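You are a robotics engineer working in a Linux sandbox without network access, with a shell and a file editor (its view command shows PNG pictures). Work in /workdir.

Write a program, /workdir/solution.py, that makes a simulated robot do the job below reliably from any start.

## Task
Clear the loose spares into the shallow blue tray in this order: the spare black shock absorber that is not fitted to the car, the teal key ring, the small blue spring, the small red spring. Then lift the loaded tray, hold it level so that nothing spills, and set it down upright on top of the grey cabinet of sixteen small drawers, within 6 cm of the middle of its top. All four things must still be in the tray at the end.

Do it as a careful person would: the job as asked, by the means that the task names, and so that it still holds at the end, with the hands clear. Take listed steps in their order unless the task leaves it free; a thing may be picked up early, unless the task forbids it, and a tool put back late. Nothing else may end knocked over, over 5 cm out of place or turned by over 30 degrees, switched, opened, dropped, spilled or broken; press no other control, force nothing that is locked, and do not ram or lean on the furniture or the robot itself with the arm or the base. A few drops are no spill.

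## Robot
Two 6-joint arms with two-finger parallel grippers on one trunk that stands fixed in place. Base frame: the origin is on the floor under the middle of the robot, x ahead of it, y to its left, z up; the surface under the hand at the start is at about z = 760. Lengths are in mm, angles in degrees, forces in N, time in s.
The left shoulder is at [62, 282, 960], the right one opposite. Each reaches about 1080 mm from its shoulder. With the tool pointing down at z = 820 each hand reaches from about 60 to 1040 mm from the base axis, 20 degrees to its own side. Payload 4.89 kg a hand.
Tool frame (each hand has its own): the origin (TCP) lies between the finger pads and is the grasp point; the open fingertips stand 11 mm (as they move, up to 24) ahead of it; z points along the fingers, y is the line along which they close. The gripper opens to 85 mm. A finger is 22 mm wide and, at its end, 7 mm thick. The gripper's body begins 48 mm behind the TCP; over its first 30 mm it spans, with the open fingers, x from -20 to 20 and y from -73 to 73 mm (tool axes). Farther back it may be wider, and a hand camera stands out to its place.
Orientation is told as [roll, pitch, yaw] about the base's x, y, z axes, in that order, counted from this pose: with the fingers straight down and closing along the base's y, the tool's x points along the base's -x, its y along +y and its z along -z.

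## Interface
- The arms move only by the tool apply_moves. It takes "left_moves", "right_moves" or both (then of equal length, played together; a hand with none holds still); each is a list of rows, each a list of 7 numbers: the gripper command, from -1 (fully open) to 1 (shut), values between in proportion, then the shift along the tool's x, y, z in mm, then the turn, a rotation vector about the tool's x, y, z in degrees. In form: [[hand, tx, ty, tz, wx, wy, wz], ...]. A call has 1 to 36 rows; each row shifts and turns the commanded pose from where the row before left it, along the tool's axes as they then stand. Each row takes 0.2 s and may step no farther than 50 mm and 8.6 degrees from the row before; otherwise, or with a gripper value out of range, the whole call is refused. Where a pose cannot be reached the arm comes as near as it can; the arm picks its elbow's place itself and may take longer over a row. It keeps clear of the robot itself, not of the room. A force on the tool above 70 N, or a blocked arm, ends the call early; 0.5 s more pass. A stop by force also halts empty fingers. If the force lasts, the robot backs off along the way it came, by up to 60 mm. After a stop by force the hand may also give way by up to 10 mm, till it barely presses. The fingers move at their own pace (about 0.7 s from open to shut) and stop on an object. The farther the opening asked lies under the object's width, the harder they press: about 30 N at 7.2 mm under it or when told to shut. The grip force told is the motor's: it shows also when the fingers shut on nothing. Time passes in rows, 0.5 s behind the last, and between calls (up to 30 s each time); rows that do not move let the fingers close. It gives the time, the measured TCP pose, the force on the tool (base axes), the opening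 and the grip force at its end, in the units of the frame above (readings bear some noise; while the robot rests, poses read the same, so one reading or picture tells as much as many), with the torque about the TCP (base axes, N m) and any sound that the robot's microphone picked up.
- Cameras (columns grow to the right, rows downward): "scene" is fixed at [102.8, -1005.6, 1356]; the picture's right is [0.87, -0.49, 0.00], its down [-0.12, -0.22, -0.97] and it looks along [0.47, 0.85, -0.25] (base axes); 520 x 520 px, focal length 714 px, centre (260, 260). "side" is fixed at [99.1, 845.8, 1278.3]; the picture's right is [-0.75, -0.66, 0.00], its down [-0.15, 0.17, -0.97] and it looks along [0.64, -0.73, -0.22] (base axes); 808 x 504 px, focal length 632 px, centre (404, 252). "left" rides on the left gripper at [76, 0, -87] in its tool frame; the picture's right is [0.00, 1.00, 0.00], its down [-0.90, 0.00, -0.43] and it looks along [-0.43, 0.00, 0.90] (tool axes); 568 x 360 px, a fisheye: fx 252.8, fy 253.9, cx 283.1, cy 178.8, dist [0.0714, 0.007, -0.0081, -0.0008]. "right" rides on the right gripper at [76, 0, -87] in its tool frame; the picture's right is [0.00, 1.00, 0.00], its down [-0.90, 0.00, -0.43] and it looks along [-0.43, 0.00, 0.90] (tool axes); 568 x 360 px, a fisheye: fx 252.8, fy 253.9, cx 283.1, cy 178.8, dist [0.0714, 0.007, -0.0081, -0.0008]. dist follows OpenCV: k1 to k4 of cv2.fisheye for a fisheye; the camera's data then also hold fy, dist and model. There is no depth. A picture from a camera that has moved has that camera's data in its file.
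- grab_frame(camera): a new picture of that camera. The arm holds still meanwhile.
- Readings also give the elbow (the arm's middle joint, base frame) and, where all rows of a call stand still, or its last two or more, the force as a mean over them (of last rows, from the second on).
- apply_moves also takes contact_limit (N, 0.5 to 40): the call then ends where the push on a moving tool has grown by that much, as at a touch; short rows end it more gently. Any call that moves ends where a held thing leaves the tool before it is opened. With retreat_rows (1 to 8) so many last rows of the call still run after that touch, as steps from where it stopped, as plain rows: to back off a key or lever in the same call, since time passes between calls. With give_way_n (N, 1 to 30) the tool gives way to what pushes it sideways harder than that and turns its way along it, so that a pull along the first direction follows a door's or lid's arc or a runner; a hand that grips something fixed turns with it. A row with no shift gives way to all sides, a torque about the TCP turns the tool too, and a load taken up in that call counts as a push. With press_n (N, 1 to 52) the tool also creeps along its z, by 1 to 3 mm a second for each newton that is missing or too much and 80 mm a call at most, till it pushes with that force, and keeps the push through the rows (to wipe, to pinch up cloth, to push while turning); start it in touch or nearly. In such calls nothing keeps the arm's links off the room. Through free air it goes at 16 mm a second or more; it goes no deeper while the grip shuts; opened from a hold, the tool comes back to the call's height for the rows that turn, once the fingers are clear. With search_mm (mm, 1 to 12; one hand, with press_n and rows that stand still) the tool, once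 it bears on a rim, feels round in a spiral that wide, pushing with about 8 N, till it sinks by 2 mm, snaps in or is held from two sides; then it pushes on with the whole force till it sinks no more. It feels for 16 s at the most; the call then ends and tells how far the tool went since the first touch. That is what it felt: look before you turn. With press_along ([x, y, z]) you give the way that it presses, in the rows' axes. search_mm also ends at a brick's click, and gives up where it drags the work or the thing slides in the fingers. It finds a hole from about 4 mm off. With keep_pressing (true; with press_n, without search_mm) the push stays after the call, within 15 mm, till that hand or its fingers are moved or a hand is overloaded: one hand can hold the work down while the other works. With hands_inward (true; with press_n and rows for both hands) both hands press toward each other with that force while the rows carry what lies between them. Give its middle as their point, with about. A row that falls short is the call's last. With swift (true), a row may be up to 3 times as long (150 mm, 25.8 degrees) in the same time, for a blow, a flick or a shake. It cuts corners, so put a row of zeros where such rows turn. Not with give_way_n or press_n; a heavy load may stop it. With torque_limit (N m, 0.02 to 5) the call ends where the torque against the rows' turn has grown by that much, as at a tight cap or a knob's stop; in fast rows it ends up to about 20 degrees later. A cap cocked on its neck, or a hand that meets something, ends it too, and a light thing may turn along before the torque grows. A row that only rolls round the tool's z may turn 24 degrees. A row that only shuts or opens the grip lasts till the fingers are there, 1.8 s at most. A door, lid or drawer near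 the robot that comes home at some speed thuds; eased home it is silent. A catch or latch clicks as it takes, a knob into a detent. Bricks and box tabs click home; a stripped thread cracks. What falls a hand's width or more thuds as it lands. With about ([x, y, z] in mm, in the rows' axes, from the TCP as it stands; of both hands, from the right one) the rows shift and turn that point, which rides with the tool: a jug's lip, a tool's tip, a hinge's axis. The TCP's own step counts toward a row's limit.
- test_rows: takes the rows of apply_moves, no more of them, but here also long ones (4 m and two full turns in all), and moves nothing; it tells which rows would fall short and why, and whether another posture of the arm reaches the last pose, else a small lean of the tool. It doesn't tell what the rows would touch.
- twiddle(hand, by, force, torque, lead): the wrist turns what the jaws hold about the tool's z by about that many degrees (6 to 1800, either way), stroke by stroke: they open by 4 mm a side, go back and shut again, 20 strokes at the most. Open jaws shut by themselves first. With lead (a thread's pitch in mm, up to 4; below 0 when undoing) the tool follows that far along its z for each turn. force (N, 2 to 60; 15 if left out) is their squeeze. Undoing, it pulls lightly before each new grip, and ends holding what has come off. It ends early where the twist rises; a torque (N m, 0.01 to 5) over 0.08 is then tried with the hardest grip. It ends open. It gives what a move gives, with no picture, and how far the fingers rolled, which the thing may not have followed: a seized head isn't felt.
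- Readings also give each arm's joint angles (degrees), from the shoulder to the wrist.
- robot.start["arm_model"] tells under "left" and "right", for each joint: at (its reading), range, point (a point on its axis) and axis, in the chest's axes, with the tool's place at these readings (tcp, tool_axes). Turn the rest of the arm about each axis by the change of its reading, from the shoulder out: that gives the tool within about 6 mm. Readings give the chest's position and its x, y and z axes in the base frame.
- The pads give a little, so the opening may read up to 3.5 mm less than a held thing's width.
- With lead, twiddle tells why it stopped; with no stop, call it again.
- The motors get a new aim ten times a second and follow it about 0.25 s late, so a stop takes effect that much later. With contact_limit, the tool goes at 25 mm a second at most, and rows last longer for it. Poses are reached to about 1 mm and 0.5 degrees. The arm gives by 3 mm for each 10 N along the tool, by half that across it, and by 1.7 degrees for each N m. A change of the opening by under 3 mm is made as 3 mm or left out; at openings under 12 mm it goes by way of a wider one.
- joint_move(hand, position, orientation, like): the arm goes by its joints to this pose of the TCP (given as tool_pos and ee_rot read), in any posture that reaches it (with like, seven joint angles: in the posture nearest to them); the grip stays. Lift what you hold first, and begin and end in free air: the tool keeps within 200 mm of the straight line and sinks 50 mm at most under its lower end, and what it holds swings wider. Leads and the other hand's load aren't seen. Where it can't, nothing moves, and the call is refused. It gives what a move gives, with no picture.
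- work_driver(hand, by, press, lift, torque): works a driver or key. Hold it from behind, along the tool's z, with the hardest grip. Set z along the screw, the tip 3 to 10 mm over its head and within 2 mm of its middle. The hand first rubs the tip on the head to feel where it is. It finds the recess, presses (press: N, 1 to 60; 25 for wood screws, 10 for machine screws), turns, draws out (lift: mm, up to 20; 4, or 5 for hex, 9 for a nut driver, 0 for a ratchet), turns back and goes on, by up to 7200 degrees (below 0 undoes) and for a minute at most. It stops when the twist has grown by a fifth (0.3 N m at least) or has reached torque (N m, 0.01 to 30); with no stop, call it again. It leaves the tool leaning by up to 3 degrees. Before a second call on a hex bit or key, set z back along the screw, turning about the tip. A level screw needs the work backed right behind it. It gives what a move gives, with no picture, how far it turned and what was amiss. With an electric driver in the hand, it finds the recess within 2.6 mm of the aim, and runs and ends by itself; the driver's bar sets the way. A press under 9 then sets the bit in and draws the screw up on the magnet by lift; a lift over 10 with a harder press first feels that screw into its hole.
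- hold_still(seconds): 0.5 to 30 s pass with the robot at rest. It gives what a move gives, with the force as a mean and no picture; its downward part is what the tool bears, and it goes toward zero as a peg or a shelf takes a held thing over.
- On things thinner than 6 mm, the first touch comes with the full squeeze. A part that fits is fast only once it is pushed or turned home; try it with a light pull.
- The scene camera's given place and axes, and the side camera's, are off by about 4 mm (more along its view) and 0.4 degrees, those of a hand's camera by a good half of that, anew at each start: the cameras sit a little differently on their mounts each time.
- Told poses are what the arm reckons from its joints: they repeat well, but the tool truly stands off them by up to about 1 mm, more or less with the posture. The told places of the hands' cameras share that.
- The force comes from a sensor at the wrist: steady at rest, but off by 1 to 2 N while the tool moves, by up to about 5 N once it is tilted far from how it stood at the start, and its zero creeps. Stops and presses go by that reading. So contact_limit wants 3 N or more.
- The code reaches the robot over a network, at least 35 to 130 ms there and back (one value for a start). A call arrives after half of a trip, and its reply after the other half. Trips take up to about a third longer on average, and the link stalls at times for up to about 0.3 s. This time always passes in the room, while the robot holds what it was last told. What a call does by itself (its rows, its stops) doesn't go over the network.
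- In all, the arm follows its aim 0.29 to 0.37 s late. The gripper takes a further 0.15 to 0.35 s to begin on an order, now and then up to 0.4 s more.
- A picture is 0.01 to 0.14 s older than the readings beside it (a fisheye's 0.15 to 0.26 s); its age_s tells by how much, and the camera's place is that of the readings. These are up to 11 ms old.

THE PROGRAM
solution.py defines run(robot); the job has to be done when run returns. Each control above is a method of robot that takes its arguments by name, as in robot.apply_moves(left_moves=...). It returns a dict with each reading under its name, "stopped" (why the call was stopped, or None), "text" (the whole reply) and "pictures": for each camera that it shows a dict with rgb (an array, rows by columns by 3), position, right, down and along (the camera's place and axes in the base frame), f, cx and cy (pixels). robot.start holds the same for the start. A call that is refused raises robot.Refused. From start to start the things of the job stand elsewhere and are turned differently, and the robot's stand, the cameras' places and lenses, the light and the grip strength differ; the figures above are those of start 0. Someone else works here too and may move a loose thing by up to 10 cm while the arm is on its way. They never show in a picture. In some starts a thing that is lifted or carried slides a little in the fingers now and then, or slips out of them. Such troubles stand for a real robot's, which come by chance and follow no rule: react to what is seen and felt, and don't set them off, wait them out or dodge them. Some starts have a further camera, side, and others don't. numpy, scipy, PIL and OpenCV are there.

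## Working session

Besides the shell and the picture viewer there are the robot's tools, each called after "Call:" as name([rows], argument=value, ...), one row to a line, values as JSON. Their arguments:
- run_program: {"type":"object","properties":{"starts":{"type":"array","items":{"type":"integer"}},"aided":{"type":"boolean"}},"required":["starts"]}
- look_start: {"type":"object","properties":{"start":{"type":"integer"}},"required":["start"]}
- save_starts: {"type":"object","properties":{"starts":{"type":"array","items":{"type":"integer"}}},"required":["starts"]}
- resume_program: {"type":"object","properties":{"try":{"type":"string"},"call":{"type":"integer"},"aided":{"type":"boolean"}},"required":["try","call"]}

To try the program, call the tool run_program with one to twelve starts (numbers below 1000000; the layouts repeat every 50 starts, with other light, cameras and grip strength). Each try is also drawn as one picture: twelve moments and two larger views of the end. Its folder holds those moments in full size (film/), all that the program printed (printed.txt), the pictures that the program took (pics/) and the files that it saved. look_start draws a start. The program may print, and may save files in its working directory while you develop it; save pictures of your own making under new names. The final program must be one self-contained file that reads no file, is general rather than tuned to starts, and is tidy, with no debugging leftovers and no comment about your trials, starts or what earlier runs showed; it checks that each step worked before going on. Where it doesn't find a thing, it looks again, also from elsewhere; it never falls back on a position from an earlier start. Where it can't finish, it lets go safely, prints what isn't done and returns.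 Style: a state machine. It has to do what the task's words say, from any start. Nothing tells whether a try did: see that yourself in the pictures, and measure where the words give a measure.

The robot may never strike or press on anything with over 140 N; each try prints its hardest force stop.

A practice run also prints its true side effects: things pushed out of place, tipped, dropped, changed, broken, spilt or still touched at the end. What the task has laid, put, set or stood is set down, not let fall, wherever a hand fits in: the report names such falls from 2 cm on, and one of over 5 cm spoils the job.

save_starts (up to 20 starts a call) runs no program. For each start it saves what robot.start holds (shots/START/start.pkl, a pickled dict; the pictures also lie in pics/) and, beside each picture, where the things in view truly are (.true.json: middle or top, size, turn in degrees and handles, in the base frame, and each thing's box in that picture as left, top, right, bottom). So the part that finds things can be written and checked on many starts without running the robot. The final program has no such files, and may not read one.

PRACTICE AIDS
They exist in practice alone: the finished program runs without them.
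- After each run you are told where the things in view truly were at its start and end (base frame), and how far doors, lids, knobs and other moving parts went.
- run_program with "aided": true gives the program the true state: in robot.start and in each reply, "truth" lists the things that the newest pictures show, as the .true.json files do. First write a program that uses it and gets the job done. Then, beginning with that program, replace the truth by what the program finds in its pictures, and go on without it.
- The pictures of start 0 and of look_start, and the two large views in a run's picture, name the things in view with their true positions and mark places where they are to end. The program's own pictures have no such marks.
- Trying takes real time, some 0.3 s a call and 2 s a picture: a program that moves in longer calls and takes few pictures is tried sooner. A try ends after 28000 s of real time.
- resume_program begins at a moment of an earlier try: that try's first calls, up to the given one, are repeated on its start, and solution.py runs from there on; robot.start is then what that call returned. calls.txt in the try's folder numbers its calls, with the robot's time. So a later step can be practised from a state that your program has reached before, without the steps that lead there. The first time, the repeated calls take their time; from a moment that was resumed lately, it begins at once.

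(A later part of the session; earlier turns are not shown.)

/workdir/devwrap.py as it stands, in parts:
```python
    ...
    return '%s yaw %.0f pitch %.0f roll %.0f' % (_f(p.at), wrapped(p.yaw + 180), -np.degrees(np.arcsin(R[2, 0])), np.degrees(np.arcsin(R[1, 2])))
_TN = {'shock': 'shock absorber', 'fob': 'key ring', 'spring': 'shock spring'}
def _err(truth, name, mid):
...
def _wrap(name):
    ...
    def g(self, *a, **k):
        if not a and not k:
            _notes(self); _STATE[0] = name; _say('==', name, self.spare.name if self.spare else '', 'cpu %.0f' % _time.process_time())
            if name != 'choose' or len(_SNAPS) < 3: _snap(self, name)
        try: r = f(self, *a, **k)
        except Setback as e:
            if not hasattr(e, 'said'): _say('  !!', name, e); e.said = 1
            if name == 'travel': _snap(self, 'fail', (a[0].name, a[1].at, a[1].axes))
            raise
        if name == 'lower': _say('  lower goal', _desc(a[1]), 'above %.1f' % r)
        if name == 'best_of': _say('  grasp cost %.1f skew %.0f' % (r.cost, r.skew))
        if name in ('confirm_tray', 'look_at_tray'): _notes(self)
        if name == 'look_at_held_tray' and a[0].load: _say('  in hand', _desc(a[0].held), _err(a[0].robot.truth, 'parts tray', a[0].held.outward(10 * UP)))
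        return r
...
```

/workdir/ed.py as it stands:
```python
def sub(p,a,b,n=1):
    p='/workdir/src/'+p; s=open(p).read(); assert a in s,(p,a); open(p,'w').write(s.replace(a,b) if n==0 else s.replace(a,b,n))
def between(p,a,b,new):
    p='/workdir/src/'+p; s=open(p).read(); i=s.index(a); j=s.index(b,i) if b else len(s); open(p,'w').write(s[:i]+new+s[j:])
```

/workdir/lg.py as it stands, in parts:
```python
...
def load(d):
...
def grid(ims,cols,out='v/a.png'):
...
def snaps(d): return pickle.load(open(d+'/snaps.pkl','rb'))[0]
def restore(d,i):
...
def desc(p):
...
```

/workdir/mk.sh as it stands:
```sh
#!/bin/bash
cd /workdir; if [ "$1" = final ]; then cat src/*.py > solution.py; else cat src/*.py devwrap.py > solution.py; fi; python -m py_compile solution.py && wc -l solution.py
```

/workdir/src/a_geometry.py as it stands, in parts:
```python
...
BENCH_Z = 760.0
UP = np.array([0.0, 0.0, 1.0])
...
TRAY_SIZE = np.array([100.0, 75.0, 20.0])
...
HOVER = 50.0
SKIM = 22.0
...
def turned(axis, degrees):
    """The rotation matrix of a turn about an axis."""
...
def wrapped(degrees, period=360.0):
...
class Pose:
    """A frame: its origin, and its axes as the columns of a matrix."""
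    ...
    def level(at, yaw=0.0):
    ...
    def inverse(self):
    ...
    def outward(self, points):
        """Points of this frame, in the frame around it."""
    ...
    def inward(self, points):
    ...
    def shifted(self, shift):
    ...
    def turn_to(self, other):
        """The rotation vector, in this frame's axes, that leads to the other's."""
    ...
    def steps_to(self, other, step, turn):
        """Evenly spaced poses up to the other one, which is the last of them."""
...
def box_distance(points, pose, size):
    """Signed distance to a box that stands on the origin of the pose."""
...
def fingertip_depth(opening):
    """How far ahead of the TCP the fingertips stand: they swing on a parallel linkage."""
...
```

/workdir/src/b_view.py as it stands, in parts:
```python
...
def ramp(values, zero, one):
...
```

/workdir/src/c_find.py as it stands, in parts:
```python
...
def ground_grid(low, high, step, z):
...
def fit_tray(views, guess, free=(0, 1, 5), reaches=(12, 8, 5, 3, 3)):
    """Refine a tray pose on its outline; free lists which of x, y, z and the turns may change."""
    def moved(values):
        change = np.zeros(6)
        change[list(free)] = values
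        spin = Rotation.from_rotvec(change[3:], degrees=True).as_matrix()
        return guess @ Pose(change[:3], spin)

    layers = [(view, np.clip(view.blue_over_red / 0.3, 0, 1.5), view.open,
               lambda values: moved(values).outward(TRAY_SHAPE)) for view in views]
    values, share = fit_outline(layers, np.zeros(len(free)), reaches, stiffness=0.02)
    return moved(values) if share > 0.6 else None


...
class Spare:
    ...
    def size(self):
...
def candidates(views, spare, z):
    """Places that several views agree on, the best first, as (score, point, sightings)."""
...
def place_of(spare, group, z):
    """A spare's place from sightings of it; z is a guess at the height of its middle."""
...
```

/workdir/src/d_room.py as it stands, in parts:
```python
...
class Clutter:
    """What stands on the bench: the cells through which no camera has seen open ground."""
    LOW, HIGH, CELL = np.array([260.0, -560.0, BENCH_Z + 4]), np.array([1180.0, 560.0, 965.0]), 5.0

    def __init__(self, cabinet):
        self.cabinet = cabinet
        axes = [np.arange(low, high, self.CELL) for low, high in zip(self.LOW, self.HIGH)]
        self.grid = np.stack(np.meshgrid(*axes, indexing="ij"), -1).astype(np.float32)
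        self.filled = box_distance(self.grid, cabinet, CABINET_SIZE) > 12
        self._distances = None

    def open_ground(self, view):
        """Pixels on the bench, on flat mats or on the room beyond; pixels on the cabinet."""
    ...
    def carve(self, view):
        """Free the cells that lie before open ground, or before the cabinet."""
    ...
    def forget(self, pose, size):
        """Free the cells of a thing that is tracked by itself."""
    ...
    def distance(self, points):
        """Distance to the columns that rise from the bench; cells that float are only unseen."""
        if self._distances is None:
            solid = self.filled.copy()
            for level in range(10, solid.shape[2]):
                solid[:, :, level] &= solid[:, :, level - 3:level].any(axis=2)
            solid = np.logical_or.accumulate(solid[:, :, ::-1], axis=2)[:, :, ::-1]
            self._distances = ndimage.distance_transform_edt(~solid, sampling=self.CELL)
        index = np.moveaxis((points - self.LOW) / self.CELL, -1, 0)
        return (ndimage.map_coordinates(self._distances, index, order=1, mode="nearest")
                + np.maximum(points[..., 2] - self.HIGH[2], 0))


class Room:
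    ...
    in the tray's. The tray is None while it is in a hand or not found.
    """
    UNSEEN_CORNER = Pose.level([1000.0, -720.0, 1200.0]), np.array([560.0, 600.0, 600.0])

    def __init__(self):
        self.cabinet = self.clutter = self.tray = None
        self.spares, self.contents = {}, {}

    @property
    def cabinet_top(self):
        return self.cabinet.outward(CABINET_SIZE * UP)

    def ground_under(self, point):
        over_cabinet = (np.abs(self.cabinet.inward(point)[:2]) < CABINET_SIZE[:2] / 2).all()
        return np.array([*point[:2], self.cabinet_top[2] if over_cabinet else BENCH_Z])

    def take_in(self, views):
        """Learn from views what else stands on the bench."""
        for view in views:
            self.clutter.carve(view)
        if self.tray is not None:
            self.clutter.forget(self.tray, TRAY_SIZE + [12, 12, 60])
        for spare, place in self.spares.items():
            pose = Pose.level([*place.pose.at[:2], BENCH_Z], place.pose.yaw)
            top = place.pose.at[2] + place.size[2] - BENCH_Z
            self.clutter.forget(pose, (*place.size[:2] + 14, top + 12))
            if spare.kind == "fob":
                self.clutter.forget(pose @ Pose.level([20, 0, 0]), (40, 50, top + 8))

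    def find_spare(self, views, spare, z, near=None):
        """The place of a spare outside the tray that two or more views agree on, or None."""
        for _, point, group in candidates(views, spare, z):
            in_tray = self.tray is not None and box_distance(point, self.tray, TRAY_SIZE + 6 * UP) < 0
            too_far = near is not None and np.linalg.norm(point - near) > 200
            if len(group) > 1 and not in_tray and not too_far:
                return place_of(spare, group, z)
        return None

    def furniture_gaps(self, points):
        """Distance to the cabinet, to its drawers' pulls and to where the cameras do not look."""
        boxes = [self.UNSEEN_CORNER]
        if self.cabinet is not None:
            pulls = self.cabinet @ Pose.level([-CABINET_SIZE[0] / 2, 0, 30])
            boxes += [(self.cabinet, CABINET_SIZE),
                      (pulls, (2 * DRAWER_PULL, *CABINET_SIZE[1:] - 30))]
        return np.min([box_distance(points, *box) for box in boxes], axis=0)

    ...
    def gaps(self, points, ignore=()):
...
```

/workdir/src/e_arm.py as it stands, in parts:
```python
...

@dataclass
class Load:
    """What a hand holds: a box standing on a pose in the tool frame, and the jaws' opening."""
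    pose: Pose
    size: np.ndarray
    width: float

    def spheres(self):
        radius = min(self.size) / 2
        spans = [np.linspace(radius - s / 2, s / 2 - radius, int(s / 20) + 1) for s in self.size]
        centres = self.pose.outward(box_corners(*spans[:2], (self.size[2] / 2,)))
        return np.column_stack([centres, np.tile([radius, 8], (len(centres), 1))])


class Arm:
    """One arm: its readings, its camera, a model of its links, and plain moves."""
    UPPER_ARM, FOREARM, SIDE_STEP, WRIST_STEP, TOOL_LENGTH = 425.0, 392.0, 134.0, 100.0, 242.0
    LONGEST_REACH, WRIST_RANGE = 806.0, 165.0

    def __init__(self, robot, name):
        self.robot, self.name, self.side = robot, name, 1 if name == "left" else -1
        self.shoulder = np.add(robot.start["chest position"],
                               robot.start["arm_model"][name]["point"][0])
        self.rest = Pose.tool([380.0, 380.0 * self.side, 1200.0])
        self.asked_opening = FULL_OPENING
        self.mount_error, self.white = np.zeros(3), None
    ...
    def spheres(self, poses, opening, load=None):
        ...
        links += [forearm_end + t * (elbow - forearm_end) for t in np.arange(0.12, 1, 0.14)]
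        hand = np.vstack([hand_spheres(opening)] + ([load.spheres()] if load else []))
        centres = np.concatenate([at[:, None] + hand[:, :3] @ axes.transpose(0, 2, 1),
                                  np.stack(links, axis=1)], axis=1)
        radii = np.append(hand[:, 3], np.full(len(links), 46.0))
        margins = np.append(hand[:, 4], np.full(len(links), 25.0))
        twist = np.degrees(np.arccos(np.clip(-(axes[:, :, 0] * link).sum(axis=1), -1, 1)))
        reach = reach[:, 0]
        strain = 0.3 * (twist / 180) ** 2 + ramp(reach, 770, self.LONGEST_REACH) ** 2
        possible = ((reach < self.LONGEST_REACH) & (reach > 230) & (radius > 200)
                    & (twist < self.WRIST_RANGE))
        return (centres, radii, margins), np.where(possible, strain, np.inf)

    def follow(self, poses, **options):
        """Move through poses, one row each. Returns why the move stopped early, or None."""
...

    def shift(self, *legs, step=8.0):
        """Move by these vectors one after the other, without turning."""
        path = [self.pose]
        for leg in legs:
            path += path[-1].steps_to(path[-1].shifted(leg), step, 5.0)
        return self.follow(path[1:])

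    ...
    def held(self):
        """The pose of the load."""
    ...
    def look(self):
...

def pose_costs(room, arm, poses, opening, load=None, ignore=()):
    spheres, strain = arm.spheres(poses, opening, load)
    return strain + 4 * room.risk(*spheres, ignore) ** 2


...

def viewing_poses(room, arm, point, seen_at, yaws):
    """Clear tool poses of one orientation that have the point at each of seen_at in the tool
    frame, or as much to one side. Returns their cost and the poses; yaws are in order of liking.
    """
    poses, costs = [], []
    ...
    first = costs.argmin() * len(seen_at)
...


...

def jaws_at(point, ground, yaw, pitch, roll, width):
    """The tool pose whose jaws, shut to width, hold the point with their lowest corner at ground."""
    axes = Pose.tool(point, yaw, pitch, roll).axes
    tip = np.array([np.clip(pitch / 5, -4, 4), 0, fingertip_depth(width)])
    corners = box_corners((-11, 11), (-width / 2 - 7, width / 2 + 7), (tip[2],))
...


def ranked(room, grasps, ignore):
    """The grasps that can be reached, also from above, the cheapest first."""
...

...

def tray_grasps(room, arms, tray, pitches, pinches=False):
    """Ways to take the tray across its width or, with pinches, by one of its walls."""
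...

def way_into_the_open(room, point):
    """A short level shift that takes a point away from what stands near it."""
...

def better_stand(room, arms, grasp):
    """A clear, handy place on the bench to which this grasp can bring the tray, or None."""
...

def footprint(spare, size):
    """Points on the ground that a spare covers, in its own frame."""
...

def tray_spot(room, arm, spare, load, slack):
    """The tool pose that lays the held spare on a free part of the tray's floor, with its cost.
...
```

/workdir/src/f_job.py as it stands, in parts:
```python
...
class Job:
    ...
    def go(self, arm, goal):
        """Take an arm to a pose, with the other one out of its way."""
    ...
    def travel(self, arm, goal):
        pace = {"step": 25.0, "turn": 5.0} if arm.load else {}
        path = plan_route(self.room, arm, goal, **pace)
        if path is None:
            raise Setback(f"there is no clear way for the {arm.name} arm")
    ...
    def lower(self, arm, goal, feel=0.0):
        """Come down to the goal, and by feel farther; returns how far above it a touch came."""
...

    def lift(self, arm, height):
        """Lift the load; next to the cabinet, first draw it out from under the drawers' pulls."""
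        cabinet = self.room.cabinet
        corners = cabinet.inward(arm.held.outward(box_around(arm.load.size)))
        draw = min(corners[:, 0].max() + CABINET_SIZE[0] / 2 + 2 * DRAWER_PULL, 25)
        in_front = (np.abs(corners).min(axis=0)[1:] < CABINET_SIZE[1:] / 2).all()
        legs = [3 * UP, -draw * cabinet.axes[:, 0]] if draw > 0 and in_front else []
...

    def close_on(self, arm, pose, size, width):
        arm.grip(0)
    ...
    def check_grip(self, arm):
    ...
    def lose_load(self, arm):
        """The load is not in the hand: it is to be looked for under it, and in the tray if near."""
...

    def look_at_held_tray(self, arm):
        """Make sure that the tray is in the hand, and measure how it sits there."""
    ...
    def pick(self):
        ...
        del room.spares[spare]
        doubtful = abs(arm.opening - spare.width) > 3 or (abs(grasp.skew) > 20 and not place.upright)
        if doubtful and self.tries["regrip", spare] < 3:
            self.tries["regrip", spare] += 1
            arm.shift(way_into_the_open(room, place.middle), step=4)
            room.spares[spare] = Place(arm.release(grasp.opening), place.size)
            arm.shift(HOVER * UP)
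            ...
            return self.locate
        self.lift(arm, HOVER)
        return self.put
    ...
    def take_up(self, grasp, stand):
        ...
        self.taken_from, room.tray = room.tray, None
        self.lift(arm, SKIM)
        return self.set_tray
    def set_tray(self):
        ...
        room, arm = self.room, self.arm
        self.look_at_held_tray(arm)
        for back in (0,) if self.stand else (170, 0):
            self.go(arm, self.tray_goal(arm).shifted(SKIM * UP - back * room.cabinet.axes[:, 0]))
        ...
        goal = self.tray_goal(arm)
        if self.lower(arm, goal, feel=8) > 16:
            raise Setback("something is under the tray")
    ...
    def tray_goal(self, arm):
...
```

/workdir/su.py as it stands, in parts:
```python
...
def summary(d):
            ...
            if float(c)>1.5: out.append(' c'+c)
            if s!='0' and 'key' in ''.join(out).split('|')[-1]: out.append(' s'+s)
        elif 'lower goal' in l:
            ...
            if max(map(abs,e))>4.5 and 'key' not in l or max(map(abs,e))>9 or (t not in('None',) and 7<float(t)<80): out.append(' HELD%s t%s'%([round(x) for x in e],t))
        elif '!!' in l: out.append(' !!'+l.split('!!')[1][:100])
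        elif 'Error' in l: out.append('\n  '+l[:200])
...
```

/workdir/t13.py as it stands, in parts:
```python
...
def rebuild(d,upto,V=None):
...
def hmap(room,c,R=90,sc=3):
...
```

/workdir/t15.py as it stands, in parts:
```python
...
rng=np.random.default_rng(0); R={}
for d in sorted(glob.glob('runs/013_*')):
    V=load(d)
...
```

```bash
cd /workdir; cp -r src src_old2; cat > /tmp/e1.py <<'E'
import sys; sys.path.insert(0,'/workdir')
from ed import *
sub('c_find.py','np.clip(view.blue_over_red / 0.3, 0, 1.5), view.open,','np.clip(view.blue_over_red / 0.2, 0, 2.25), view.open,')
sub('c_find.py','return moved(values) if share > 0.6 else None','return moved(values) if share > 0.65 else None')

sub('d_room.py','''        """Distance to the columns that rise from the bench; cells that float are only unseen."""
''','''        """Distance to the columns that rise from the bench, with the tall ones widened.

        Cells that float high up are only unseen.
        """
''')
sub('d_room.py','''            solid = np.logical_or.accumulate(''','''            solid[:, :, 6:] = ndimage.maximum_filter(solid[:, :, 6:], footprint=self.NEIGHBOURS)
            solid = np.logical_or.accumulate(''')
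sub('d_room.py','''    LOW, HIGH, CELL = np.array([260.0, -560.0, BENCH_Z + 4]), np.array([1180.0, 560.0, 965.0]), 5.0
''','''    LOW, HIGH, CELL = np.array([260.0, -560.0, BENCH_Z + 4]), np.array([1180.0, 560.0, 965.0]), 5.0
    NEIGHBOURS = ndimage.generate_binary_structure(2, 1)[:, :, None]
''')
sub('d_room.py','''        self.spares, self.contents = {}, {}
''','''        self.spares, self.contents, self.first_seen = {}, {}, {}
''')
between('d_room.py','    def take_in(','    def furniture_gaps','''    def take_in(self, views):
        """Learn from views what else stands on the bench."""
        def unmoved(thing, pose):
            return np.linalg.norm(pose.at - self.first_seen.setdefault(thing, pose.at)) < 18

        for view in views:
            self.clutter.carve(view)
        if self.tray is not None and unmoved("tray", self.tray):
            self.clutter.forget(self.tray, TRAY_SIZE + [12, 12, 60])
        for spare, place in self.spares.items():
            if unmoved(spare, place.pose):
                pose = Pose.level([*place.pose.at[:2], BENCH_Z], place.pose.yaw)
                top = place.pose.at[2] + place.size[2] - BENCH_Z
                self.clutter.forget(pose, (*place.size[:2] + 14, top + 12))
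                if spare.kind == "fob":
                    self.clutter.forget(pose @ Pose.level([20, 0, 0]), (40, 50, top + 8))

    def in_tray(self, point):
        return self.tray is not None and box_distance(point, self.tray, TRAY_SIZE + 6 * UP) < 0

    def find_spare(self, views, spare, z, near=None):
        """The place of a spare outside the tray that two or more views agree on, or None."""
        for _, point, group in candidates(views, spare, z):
            too_far = near is not None and np.linalg.norm(point - near) > 200
            if len(group) > 1 and not too_far and not self.in_tray(point):
                return place_of(spare, group, z)
        return None

''')

sub('e_arm.py','LONGEST_REACH, WRIST_RANGE = 806.0, 165.0','LONGEST_REACH, WRIST_RANGE = 810.0, 172.0')
sub('e_arm.py','''        strain = 0.3 * (twist / 180) ** 2 + ramp(reach, 770, self.LONGEST_REACH) ** 2
''','''        strain = (0.3 * (twist / 180) ** 2 + 3 * ramp(twist, 130, self.WRIST_RANGE) ** 2
                  + ramp(reach, 770, self.LONGEST_REACH) ** 2
                  + 2 * ramp(reach, 800, self.LONGEST_REACH) ** 2)
''')
sub('e_arm.py','''    def shift(self, *legs, step=8.0):''','''    def shift(self, *legs, step=8.0, **options):''')
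sub('e_arm.py','''        for leg in legs:
            path += path[-1].steps_to(path[-1].shifted(leg), step, 5.0)
        return self.follow(path[1:])''','''        for leg in filter(np.any, legs):
            path += path[-1].steps_to(path[-1].shifted(leg), step, 5.0)
        return self.follow(path[1:], **options)''')
between('e_arm.py','def pose_costs(','def viewing_poses(','''def pose_costs(room, arm, poses, opening, load=None, ignore=(), care=4):
    spheres, strain = arm.spheres(poses, opening, load)
    return strain + care * room.risk(*spheres, ignore) ** 2


def eased_path(start, goal, pace, whole_turns=0, bow=(0, 0, 0)):
    """Poses from start to goal that set off and arrive gently, bowed out by a vector.

    The turn about the vertical is kept apart from the lean, so a level load stays level.
    """
    yaw = wrapped(goal.yaw - start.yaw) + 360 * whole_turns
    lean = start.turn_to(Pose(goal.at, turned(UP, -yaw) @ goal.axes))
    way = np.linalg.norm(goal.at - start.at) + np.pi * np.linalg.norm(bow)
    rows = max(way / 42, (abs(yaw) + np.linalg.norm(lean)) / 7.5) / pace
    if rows < 0.01:
        return []
    count = int(rows) + 3
    speeds = np.minimum(np.minimum(np.arange(1, count + 1), np.arange(count, 0, -1)) / 2, 1)
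    parts = (np.cumsum(speeds) / speeds.sum())[:, None]
    points = start.at + parts * (goal.at - start.at) + np.sin(np.pi * parts) * bow
    axes = (Rotation.from_rotvec(parts * yaw * UP, degrees=True).as_matrix() @ start.axes
            @ Rotation.from_rotvec(parts * lean, degrees=True).as_matrix())
    return [Pose(*frame) for frame in zip(points, axes)]


def routes(start, goal, pace):
    """Ways from one pose to another: straight, bowed, or up, over and down."""
    def corner(end, height, pull):
        return Pose(np.array([max(end.at[0] - pull, min(end.at[0], 420)), end.at[1], height]),
                    end.axes)

    other_way = -np.sign(wrapped(goal.yaw - start.yaw))
    for whole_turns, pull in product((0, other_way), (0, 120, 240)):
        for lift in (0, 40):
            yield eased_path(start, goal, pace, whole_turns, (-pull / 2, 0, lift))
        for lift in (0, 30, 60, 110, 180, 260):
            height = max(start.at[2], goal.at[2]) + lift
            up, down = corner(start, height, pull), corner(goal, height, pull)
            yield (eased_path(start, up, pace) + eased_path(up, down, pace, whole_turns)
                   + eased_path(down, goal, pace))


def plan_route(room, arm, goal):
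    """The best way for the tool to the goal, or None."""
    best_cost, best = np.inf, None
    for path in routes(arm.pose, goal, pace=0.6 if arm.load else 1.0):
        if not path:
            return []
        if len(path) >= best_cost:
            continue
        (centres, radii, margins), strain = arm.spheres(path, arm.opening, arm.load)
        if np.isinf(strain[2:]).any() or np.isinf(room.risk(centres[2:], radii, margins)).any():
            continue
        between = (centres[1:] + centres[:-1]) / 2
        risk = room.risk(np.concatenate([centres[2:], between[1:]]), radii + 8, margins + 2)
        cost = 10 * (np.minimum(risk, 10) ** 2).sum() + len(path)
        if cost < best_cost:
            best_cost, best = cost, path
    return best


def way_out(room, arm, lengths, openness=0.0):
    """The level shift, of one of these lengths, after which a load lifts most freely.

    With openness, room round the load at the end of the shift counts as well.
    """
    shifts = np.array([length * turned(UP, yaw)[:, 0]
                       for length, yaw in product(lengths, range(0, 360, 20))])
    stages = [(0.3, 3), (0.6, 3), (1, 3), (1, 15), (1, 30), (1, HOVER)]
    poses = [arm.pose.shifted(part * shift + rise * UP)
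             for shift, (part, rise) in product(shifts, stages)]
    costs = np.minimum(pose_costs(room, arm, poses, arm.opening, arm.load), 50)
    middles = arm.held.at + arm.load.size[2] / 2 * UP + shifts
    around = np.minimum(room.gaps(middles), 50) + np.minimum(room.gaps(middles + 60 * UP), 50)
    return shifts[np.argmin(costs.reshape(len(shifts), -1).mean(axis=1) - openness * around
                            + np.linalg.norm(shifts, axis=1) / 60)]


''')
between('e_arm.py','@dataclass\nclass Grasp','def jaws_at','''@dataclass
class Grasp:
    """A tool pose, the opening on the way there, the width gripped, and the skew to it.

    A makeshift grasp only serves to draw a spare out of a tight place.
    """
    arm: Arm
    pose: Pose
    opening: float
    width: float
    cost: float
    skew: float = 0.0
    makeshift: bool = False


''')
between('e_arm.py','def ranked(','def tray_grasps(','''def ranked(room, grasps, ignore, care=4):
    """The grasps that can be reached, also from above, the cheapest first."""
    for arm, opening, width in {(grasp.arm, grasp.opening, grasp.width) for grasp in grasps}:
        group = [g for g in grasps if (g.arm, g.opening, g.width) == (arm, opening, width)]
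        costs = [pose_costs(room, arm, [g.pose.shifted(lift * UP) for g in group], jaws,
                            ignore=ignore, care=care)
                 for lift, jaws in ((HOVER, opening), (0, opening), (0, width))]
        for grasp, cost in zip(group, np.max(costs, axis=0)):
            grasp.cost += cost
    return sorted((g for g in grasps if np.isfinite(g.cost)), key=lambda g: g.cost)


def tip_height(spare, place):
    """How far above the ground the fingertips take a spare."""
    return 9.0 if place.upright else 0.7 if spare.kind == "fob" else 2.0


def footprint(spare, size):
    """Points on the ground that a spare covers, in its own frame."""
    points = ground_grid(-size / 2, size / 2 + 0.1, 2.0, 0).reshape(-1, 3)
    x, y = np.abs(points[:, 0]), np.abs(points[:, 1])
    if spare.kind == "shock":
        return points[(x < 25) | (y < 4)]
    if spare.kind == "fob":
        ring_and_chain = ground_grid((8, -6), (33, 19), 2.0, 0).reshape(-1, 3)
        return np.vstack([points[x / 22 + y / 16 < 1.1], ring_and_chain])
    return points[np.hypot(x, y) < size[0] / 2 + 1]


def spare_holds(spare, place):
    """Where jaws can close on a spare, as (cost, point, skew, opening, makeshift).

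    Best is squarely across its middle; the jaws square up a spare that lies a little askew.
    """
    if place.upright:
        return [(0.0, place.middle, skew, spare.width + 15, False) for skew in range(-90, 90, 15)]
    alongs, skews = {"shock": ({0: 0, -14: 0.8, 10: 0.8}, (0, 8, 25)),
                     "fob": ({-4: 0, -13: 1.0, 21: 2.5}, (0, 10, 20, 35, 50, 70)),
                     "spring": ({0: 0}, (0, 10, 20, 90))}[spare.kind]
    body, holds = footprint(spare, place.size), []
    for along, skew in product(alongs, sorted({*skews, *(-skew for skew in skews)})):
        jaws = Pose.level([along, 0, place.size[2] / 2], skew)
        x, y, _ = jaws.inward(body).T
        between = y[np.abs(x) < 11.5]
        point = (place.pose @ jaws).outward([0, (between.max() + between.min()) / 2, 0])
        cost = alongs[along] + 2.5 * (1 - np.exp(-(skew / 30) ** 2))
        span = round(max(np.ptp(between), spare.width))
        holds += [(cost + tight, point, skew, span + play, cost > 1.2)
                  for play, tight in ((15, 0.0), (9, 0.6))]
    return sorted(holds, key=lambda hold: hold[0])


def spare_grasps(room, arms, spare, place):
    """The better ways to take a spare from above, the cheapest first."""
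    ground = place.pose.at[2] + tip_height(spare, place)
    rolls = (0, -4, 4) if spare.kind == "fob" else (0, -4, 4, -8, 8)
    best = []
    for cost, point, skew, opening, makeshift in spare_holds(spare, place):
        if best and cost > best[0].cost + 1:
            break
        grasps = []
        for flip, pitch, roll in product((0, 180), range(-36, 37, 6), rolls):
            pose = jaws_at(point, ground, place.pose.yaw + skew + flip, pitch, roll, spare.width)
            lean = (pitch / 22) ** 2 + (roll / 5) ** 2 + cost * abs(pitch) / 40
            grasps += [Grasp(arm, pose, opening, spare.width, cost + lean, skew, makeshift)
                       for arm in arms]
        best = sorted(best + ranked(room, grasps, (spare,), care=10), key=lambda g: g.cost)
    return best


''')
between('e_arm.py','def way_into_the_open(','def better_stand(','')
s=open('/workdir/src/e_arm.py').read(); i=s.rindex('def footprint('); j=s.index('def tray_spot('); open('/workdir/src/e_arm.py','w').write(s[:i]+s[j:])

sub('f_job.py','''        pace = {"step": 25.0, "turn": 5.0} if arm.load else {}
        path = plan_route(self.room, arm, goal, **pace)
''','''        path = plan_route(self.room, arm, goal)
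''')
between('f_job.py','    def lift(','    def close_on(','''    def lift(self, arm, height):
        """Lift the load, after drawing it out from under whatever overhangs it."""
        arm.shift(3 * UP, way_out(self.room, arm, (0, 12, 25)), (height - 3) * UP, step=6)
        self.check_grip(arm)

''')
between('f_job.py','    def look_at_held_tray(','    @property','''    def tray_has_slid(self, arm):
        """Make sure that the tray is in the hand, and note it if it sits otherwise there."""
        view, thought = arm.look(), arm.held
        for reach in (12, 30):
            tray = fit_tray([view], thought, free=range(6), reaches=(reach, 12, 8, 5, 3, 3))
            if tray is not None and np.linalg.norm(tray.at - thought.at) < 20:
                if np.linalg.norm([tray.at - thought.at, thought.turn_to(tray)]) < 7:
                    return False
                arm.load.pose = arm.pose.inverse() @ tray
                return True
        if arm.opening < 1.5:
            self.lose_load(arm)
        return False

''')
sub('f_job.py','''        doubtful = abs(arm.opening - spare.width) > 3 or (abs(grasp.skew) > 20 and not place.upright)
        if doubtful and self.tries["regrip", spare] < 3:
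            self.tries["regrip", spare] += 1
            arm.shift(way_into_the_open(room, place.middle), step=4)
''','''        doubtful = grasp.makeshift or abs(arm.opening - spare.width) > 3
        if doubtful and self.tries["regrip", spare] < 4:
            self.tries["regrip", spare] += 1
            arm.shift(UP, way_out(room, arm, (15, 35), openness=0.05), step=4, contact_limit=8)
''')
between('f_job.py','''        self.look_at_held_tray(arm)
        for back''','''        if self.lower(arm, goal, feel=8)''','''        self.tray_has_slid(arm)
        goal = self.tray_goal(arm)
        for back in (0,) if self.stand else (170, 0):
            self.go(arm, goal.shifted(SKIM * UP - back * room.cabinet.axes[:, 0]))
            if self.tray_has_slid(arm):
                return self.set_tray
''')
E
python /tmp/e1.py; sed -i "s/look_at_held_tray' and a\[0\].load: _say('  in hand', /tray_has_slid' and a[0].load: _say('  in hand', 'SLID' if r else '', /" devwrap.py; sed -i "s/_say('  grasp cost %.1f skew %.0f' % (r.cost, r.skew))/_say('  grasp cost %.1f skew %.0f open %.0f' % (r.cost, r.skew, r.opening), 'makeshift' if r.makeshift else '')/" devwrap.py
sed -i "s/        elif '!!' in l: out/        elif 'SLID' in l: out.append(' SLID')\n        elif '!!' in l: out/; s/            if s!='0' and/            if 'makeshift' in l: out.append(' M')\n            if s!='0' and/" su.py
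cat > t16.py <<'E'
from t13 import *
ims=[]
for d in sorted(glob.glob('runs/013_*')):
    S=snaps(d); V=load(d); picks=[k for k,s in enumerate(S) if s['tag']=='pick']
    for k in picks:
        job=rebuild(d,k,V) if (S[k]['spare']=='key ring' and d[-2:] in('t1','13')) else restore(d,k); r=job.room; sp=job.spare; pl=r.spares[sp]; t=time.time()
        g=spare_grasps(r,job.arms,sp,pl)[0]; t=time.time()-t
        (c,rad,m),strain=g.arm.spheres([g.pose],g.opening); risk=r.risk(c,rad,m,(sp,))[0]
        if g.cost>0.8 or t>2:
            g.arm.pose=g.pose; g.arm.opening=sp.width; g.arm.load=Load(g.pose.inverse()@Pose.level(pl.pose.at,pl.pose.yaw+g.skew),pl.size,sp.width); del r.spares[sp]
            w=way_out(r,g.arm,(15,35),0.05) if g.makeshift else way_out(r,g.arm,(0,12,25)); r.spares[sp]=pl
            print(len(ims),d[9:],sp.name,g.arm.name,desc(g.pose),'cost %.1f risk %.2f skew %d open %d'%(g.cost,risk,g.skew,g.opening),g.makeshift,'%.1fs'%t,w)
            im,P=hmap(r,pl.middle,60,2)
            for (x,y,z),q in zip(c[0],rad):
                if q<8: cv2.circle(im,P((x,y)),int(q*2),(255,0,255) if q<5 else (128,128,128),1)
            for q in pl.pose.outward(footprint(sp,pl.size)): cv2.circle(im,P(q),0,(0,100,0),-1)
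            cv2.arrowedLine(im,P(pl.middle),P(pl.middle+w),(0,0,0),1); cv2.putText(im,str(len(ims)),(4,14),0,0.5,(0,0,0),1); im[0]=im[:,0]=0; ims.append(im)
grid(ims,5)
E
python t16.py
```

```text
0 start0 key ring right [906.8   74.5  800.72] yaw 59 pitch 30 roll 0 cost 6.3 risk 0.03 skew 70 open 68 True 1.8s [ -2.6  -14.77   0.  ]
1 start0 key ring left [905.49  65.87 799.63] yaw 29 pitch 24 roll -0 cost 5.3 risk 0.08 skew 0 open 41 True 1.9s [-26.81 -22.5    0.  ]
2 start1 shock absorber right [ 884.44 -267.8   801.31] yaw 83 pitch -12 roll 0 cost 3.1 risk 0.37 skew 0 open 33 False 1.5s [-11.28  -4.1    0.  ]
3 start1 key ring right [ 842.46 -130.38  796.86] yaw 90 pitch -6 roll 4 cost 2.4 risk 0.15 skew 10 open 33 True 1.2s [32.89 11.97  0.  ]
4 start1 key ring right [ 893.76 -113.    805.79] yaw -73 pitch -0 roll 0 cost 2.8 risk 0.00 skew 0 open 41 True 1.5s [-6.08 34.47  0.  ]
5 start13 shock absorber right [ 880.56 -326.06  803.98] yaw -97 pitch 12 roll -4 cost 2.0 risk 0.31 skew 0 open 33 False 1.4s [-11.28  -4.1    0.  ]
6 start13 key ring right [ 882.35 -174.16  796.46] yaw 89 pitch -0 roll 4 cost 4.5 risk 0.02 skew 70 open 68 True 1.8s [ 6.08 34.47  0.  ]
7 start13 key ring right [ 891.19 -173.03  801.27] yaw 79 pitch -0 roll 4 cost 4.7 risk 0.35 skew 35 open 39 True 1.7s [ 6.08 34.47  0.  ]
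8 start17 shock absorber right [ 882.04 -225.8   803.13] yaw 90 pitch -12 roll 0 cost 1.2 risk 0.24 skew 8 open 36 False 1.2s [-9.19 -7.71  0.  ]
9 start17 key ring right [961.71  53.31 797.85] yaw 52 pitch 36 roll -0 cost 7.8 risk 0.04 skew 70 open 68 True 1.6s [ -2.6  -14.77   0.  ]
10 start17 key ring left [906.39  43.58 799.46] yaw 1 pitch 24 roll -4 cost 3.3 risk 0.04 skew 20 open 38 False 1.3s [0. 0. 0.]
11 start17 key ring left [913.82  56.39 797.89] yaw 25 pitch 24 roll -0 cost 4.2 risk 0.00 skew 35 open 43 True 1.4s [  2.6  -14.77   0.  ]
12 start4 key ring right [ 787.88 -193.91  796.55] yaw -61 pitch 6 roll 4 cost 1.1 risk 0.17 skew 0 open 32 False 0.6s [0. 0. 0.]
13 start5 shock absorber right [ 829.82 -225.4   804.05] yaw -99 pitch 6 roll -4 cost 0.9 risk 0.10 skew 0 open 33 False 1.0s [-9.19 -7.71  0.  ]
```

View /workdir/v/a.png

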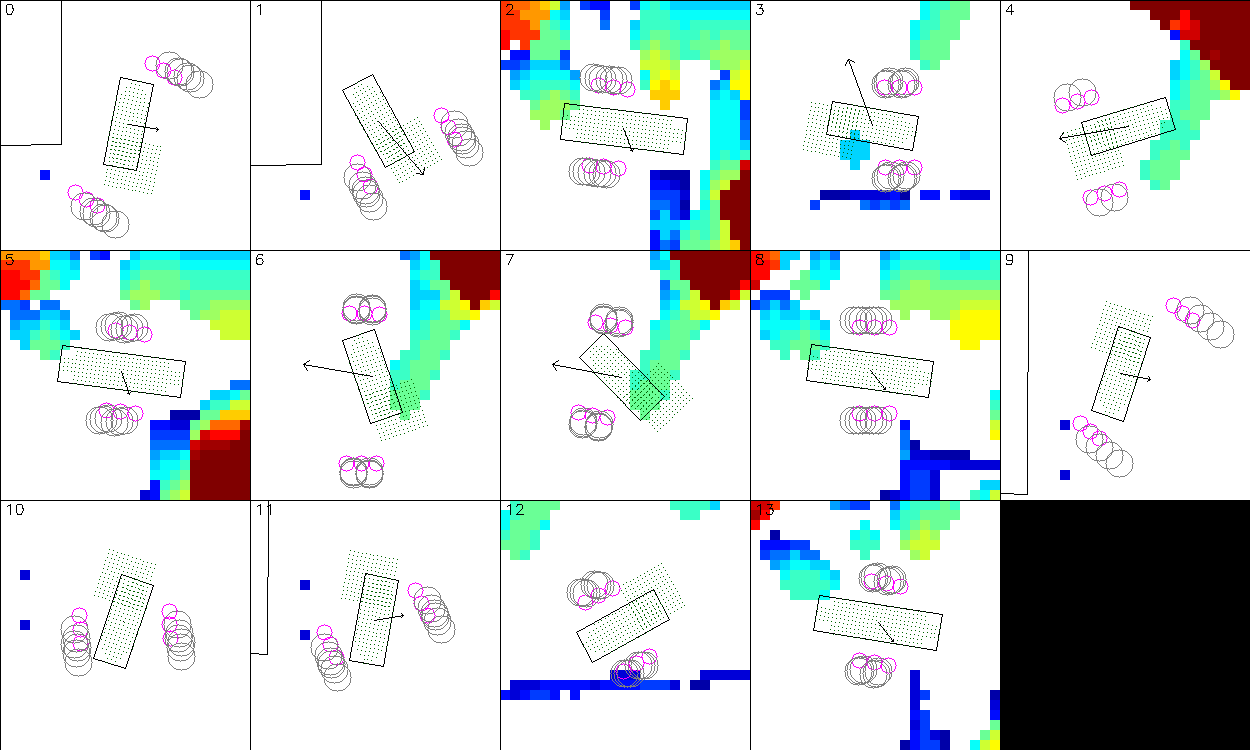

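```bash
cd /workdir; cat > /tmp/e2.py <<'E'
import sys; sys.path.insert(0,'/workdir')
from ed import *
sub('d_room.py','''                top = place.pose.at[2] + place.size[2] - BENCH_Z
                self.clutter.forget(pose, (*place.size[:2] + 14, top + 12))
                if spare.kind == "fob":
                    self.clutter.forget(pose @ Pose.level([20, 0, 0]), (40, 50, top + 8))
''','''                top = place.pose.at[2] + place.size[2] - BENCH_Z + 30
                self.clutter.forget(pose, (*place.size[:2] + 14, top))
                if spare.kind == "fob":
                    self.clutter.forget(pose @ Pose.level([20, 6, 0]), (38, 38, top))
''')
sub('e_arm.py','''    tip = np.array([np.clip(pitch / 5, -4, 4), 0, fingertip_depth(width)])''','''    tip = np.array([np.clip(pitch / 5, -6, 6), 0, fingertip_depth(width)])''')
sub('e_arm.py','''def spare_holds(spare, place):''','''def overhung(room, spare, place):
    """Whether something stands out over a spare, so that it cannot be lifted straight up."""
    points = place.pose.outward(footprint(spare, place.size)) + place.size[2] * UP
    return room.gaps(np.vstack([points + 12 * UP, points + 35 * UP]), (spare,)).min() < 1.5


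def spare_holds(spare, place):''')
between('f_job.py','    def lift(','    def close_on(','''    def lift(self, arm, *legs):
        arm.shift(*legs, step=6)
        self.check_grip(arm)

''')
sub('f_job.py','''        doubtful = grasp.makeshift or abs(arm.opening - spare.width) > 3
        if doubtful and self.tries''','''        doubtful = grasp.makeshift or abs(arm.opening - spare.width) > 3
        if (doubtful or overhung(room, spare, place)) and self.tries''')
sub('f_job.py','self.lift(arm, HOVER)','self.lift(arm, HOVER * UP)')
sub('f_job.py','self.lift(arm, SKIM)','self.lift(arm, 3 * UP, way_out(room, arm, (0, 12, 25)), (SKIM - 3) * UP)')
E
python /tmp/e2.py; ./mk.sh
```

```text
1818 solution.py
```

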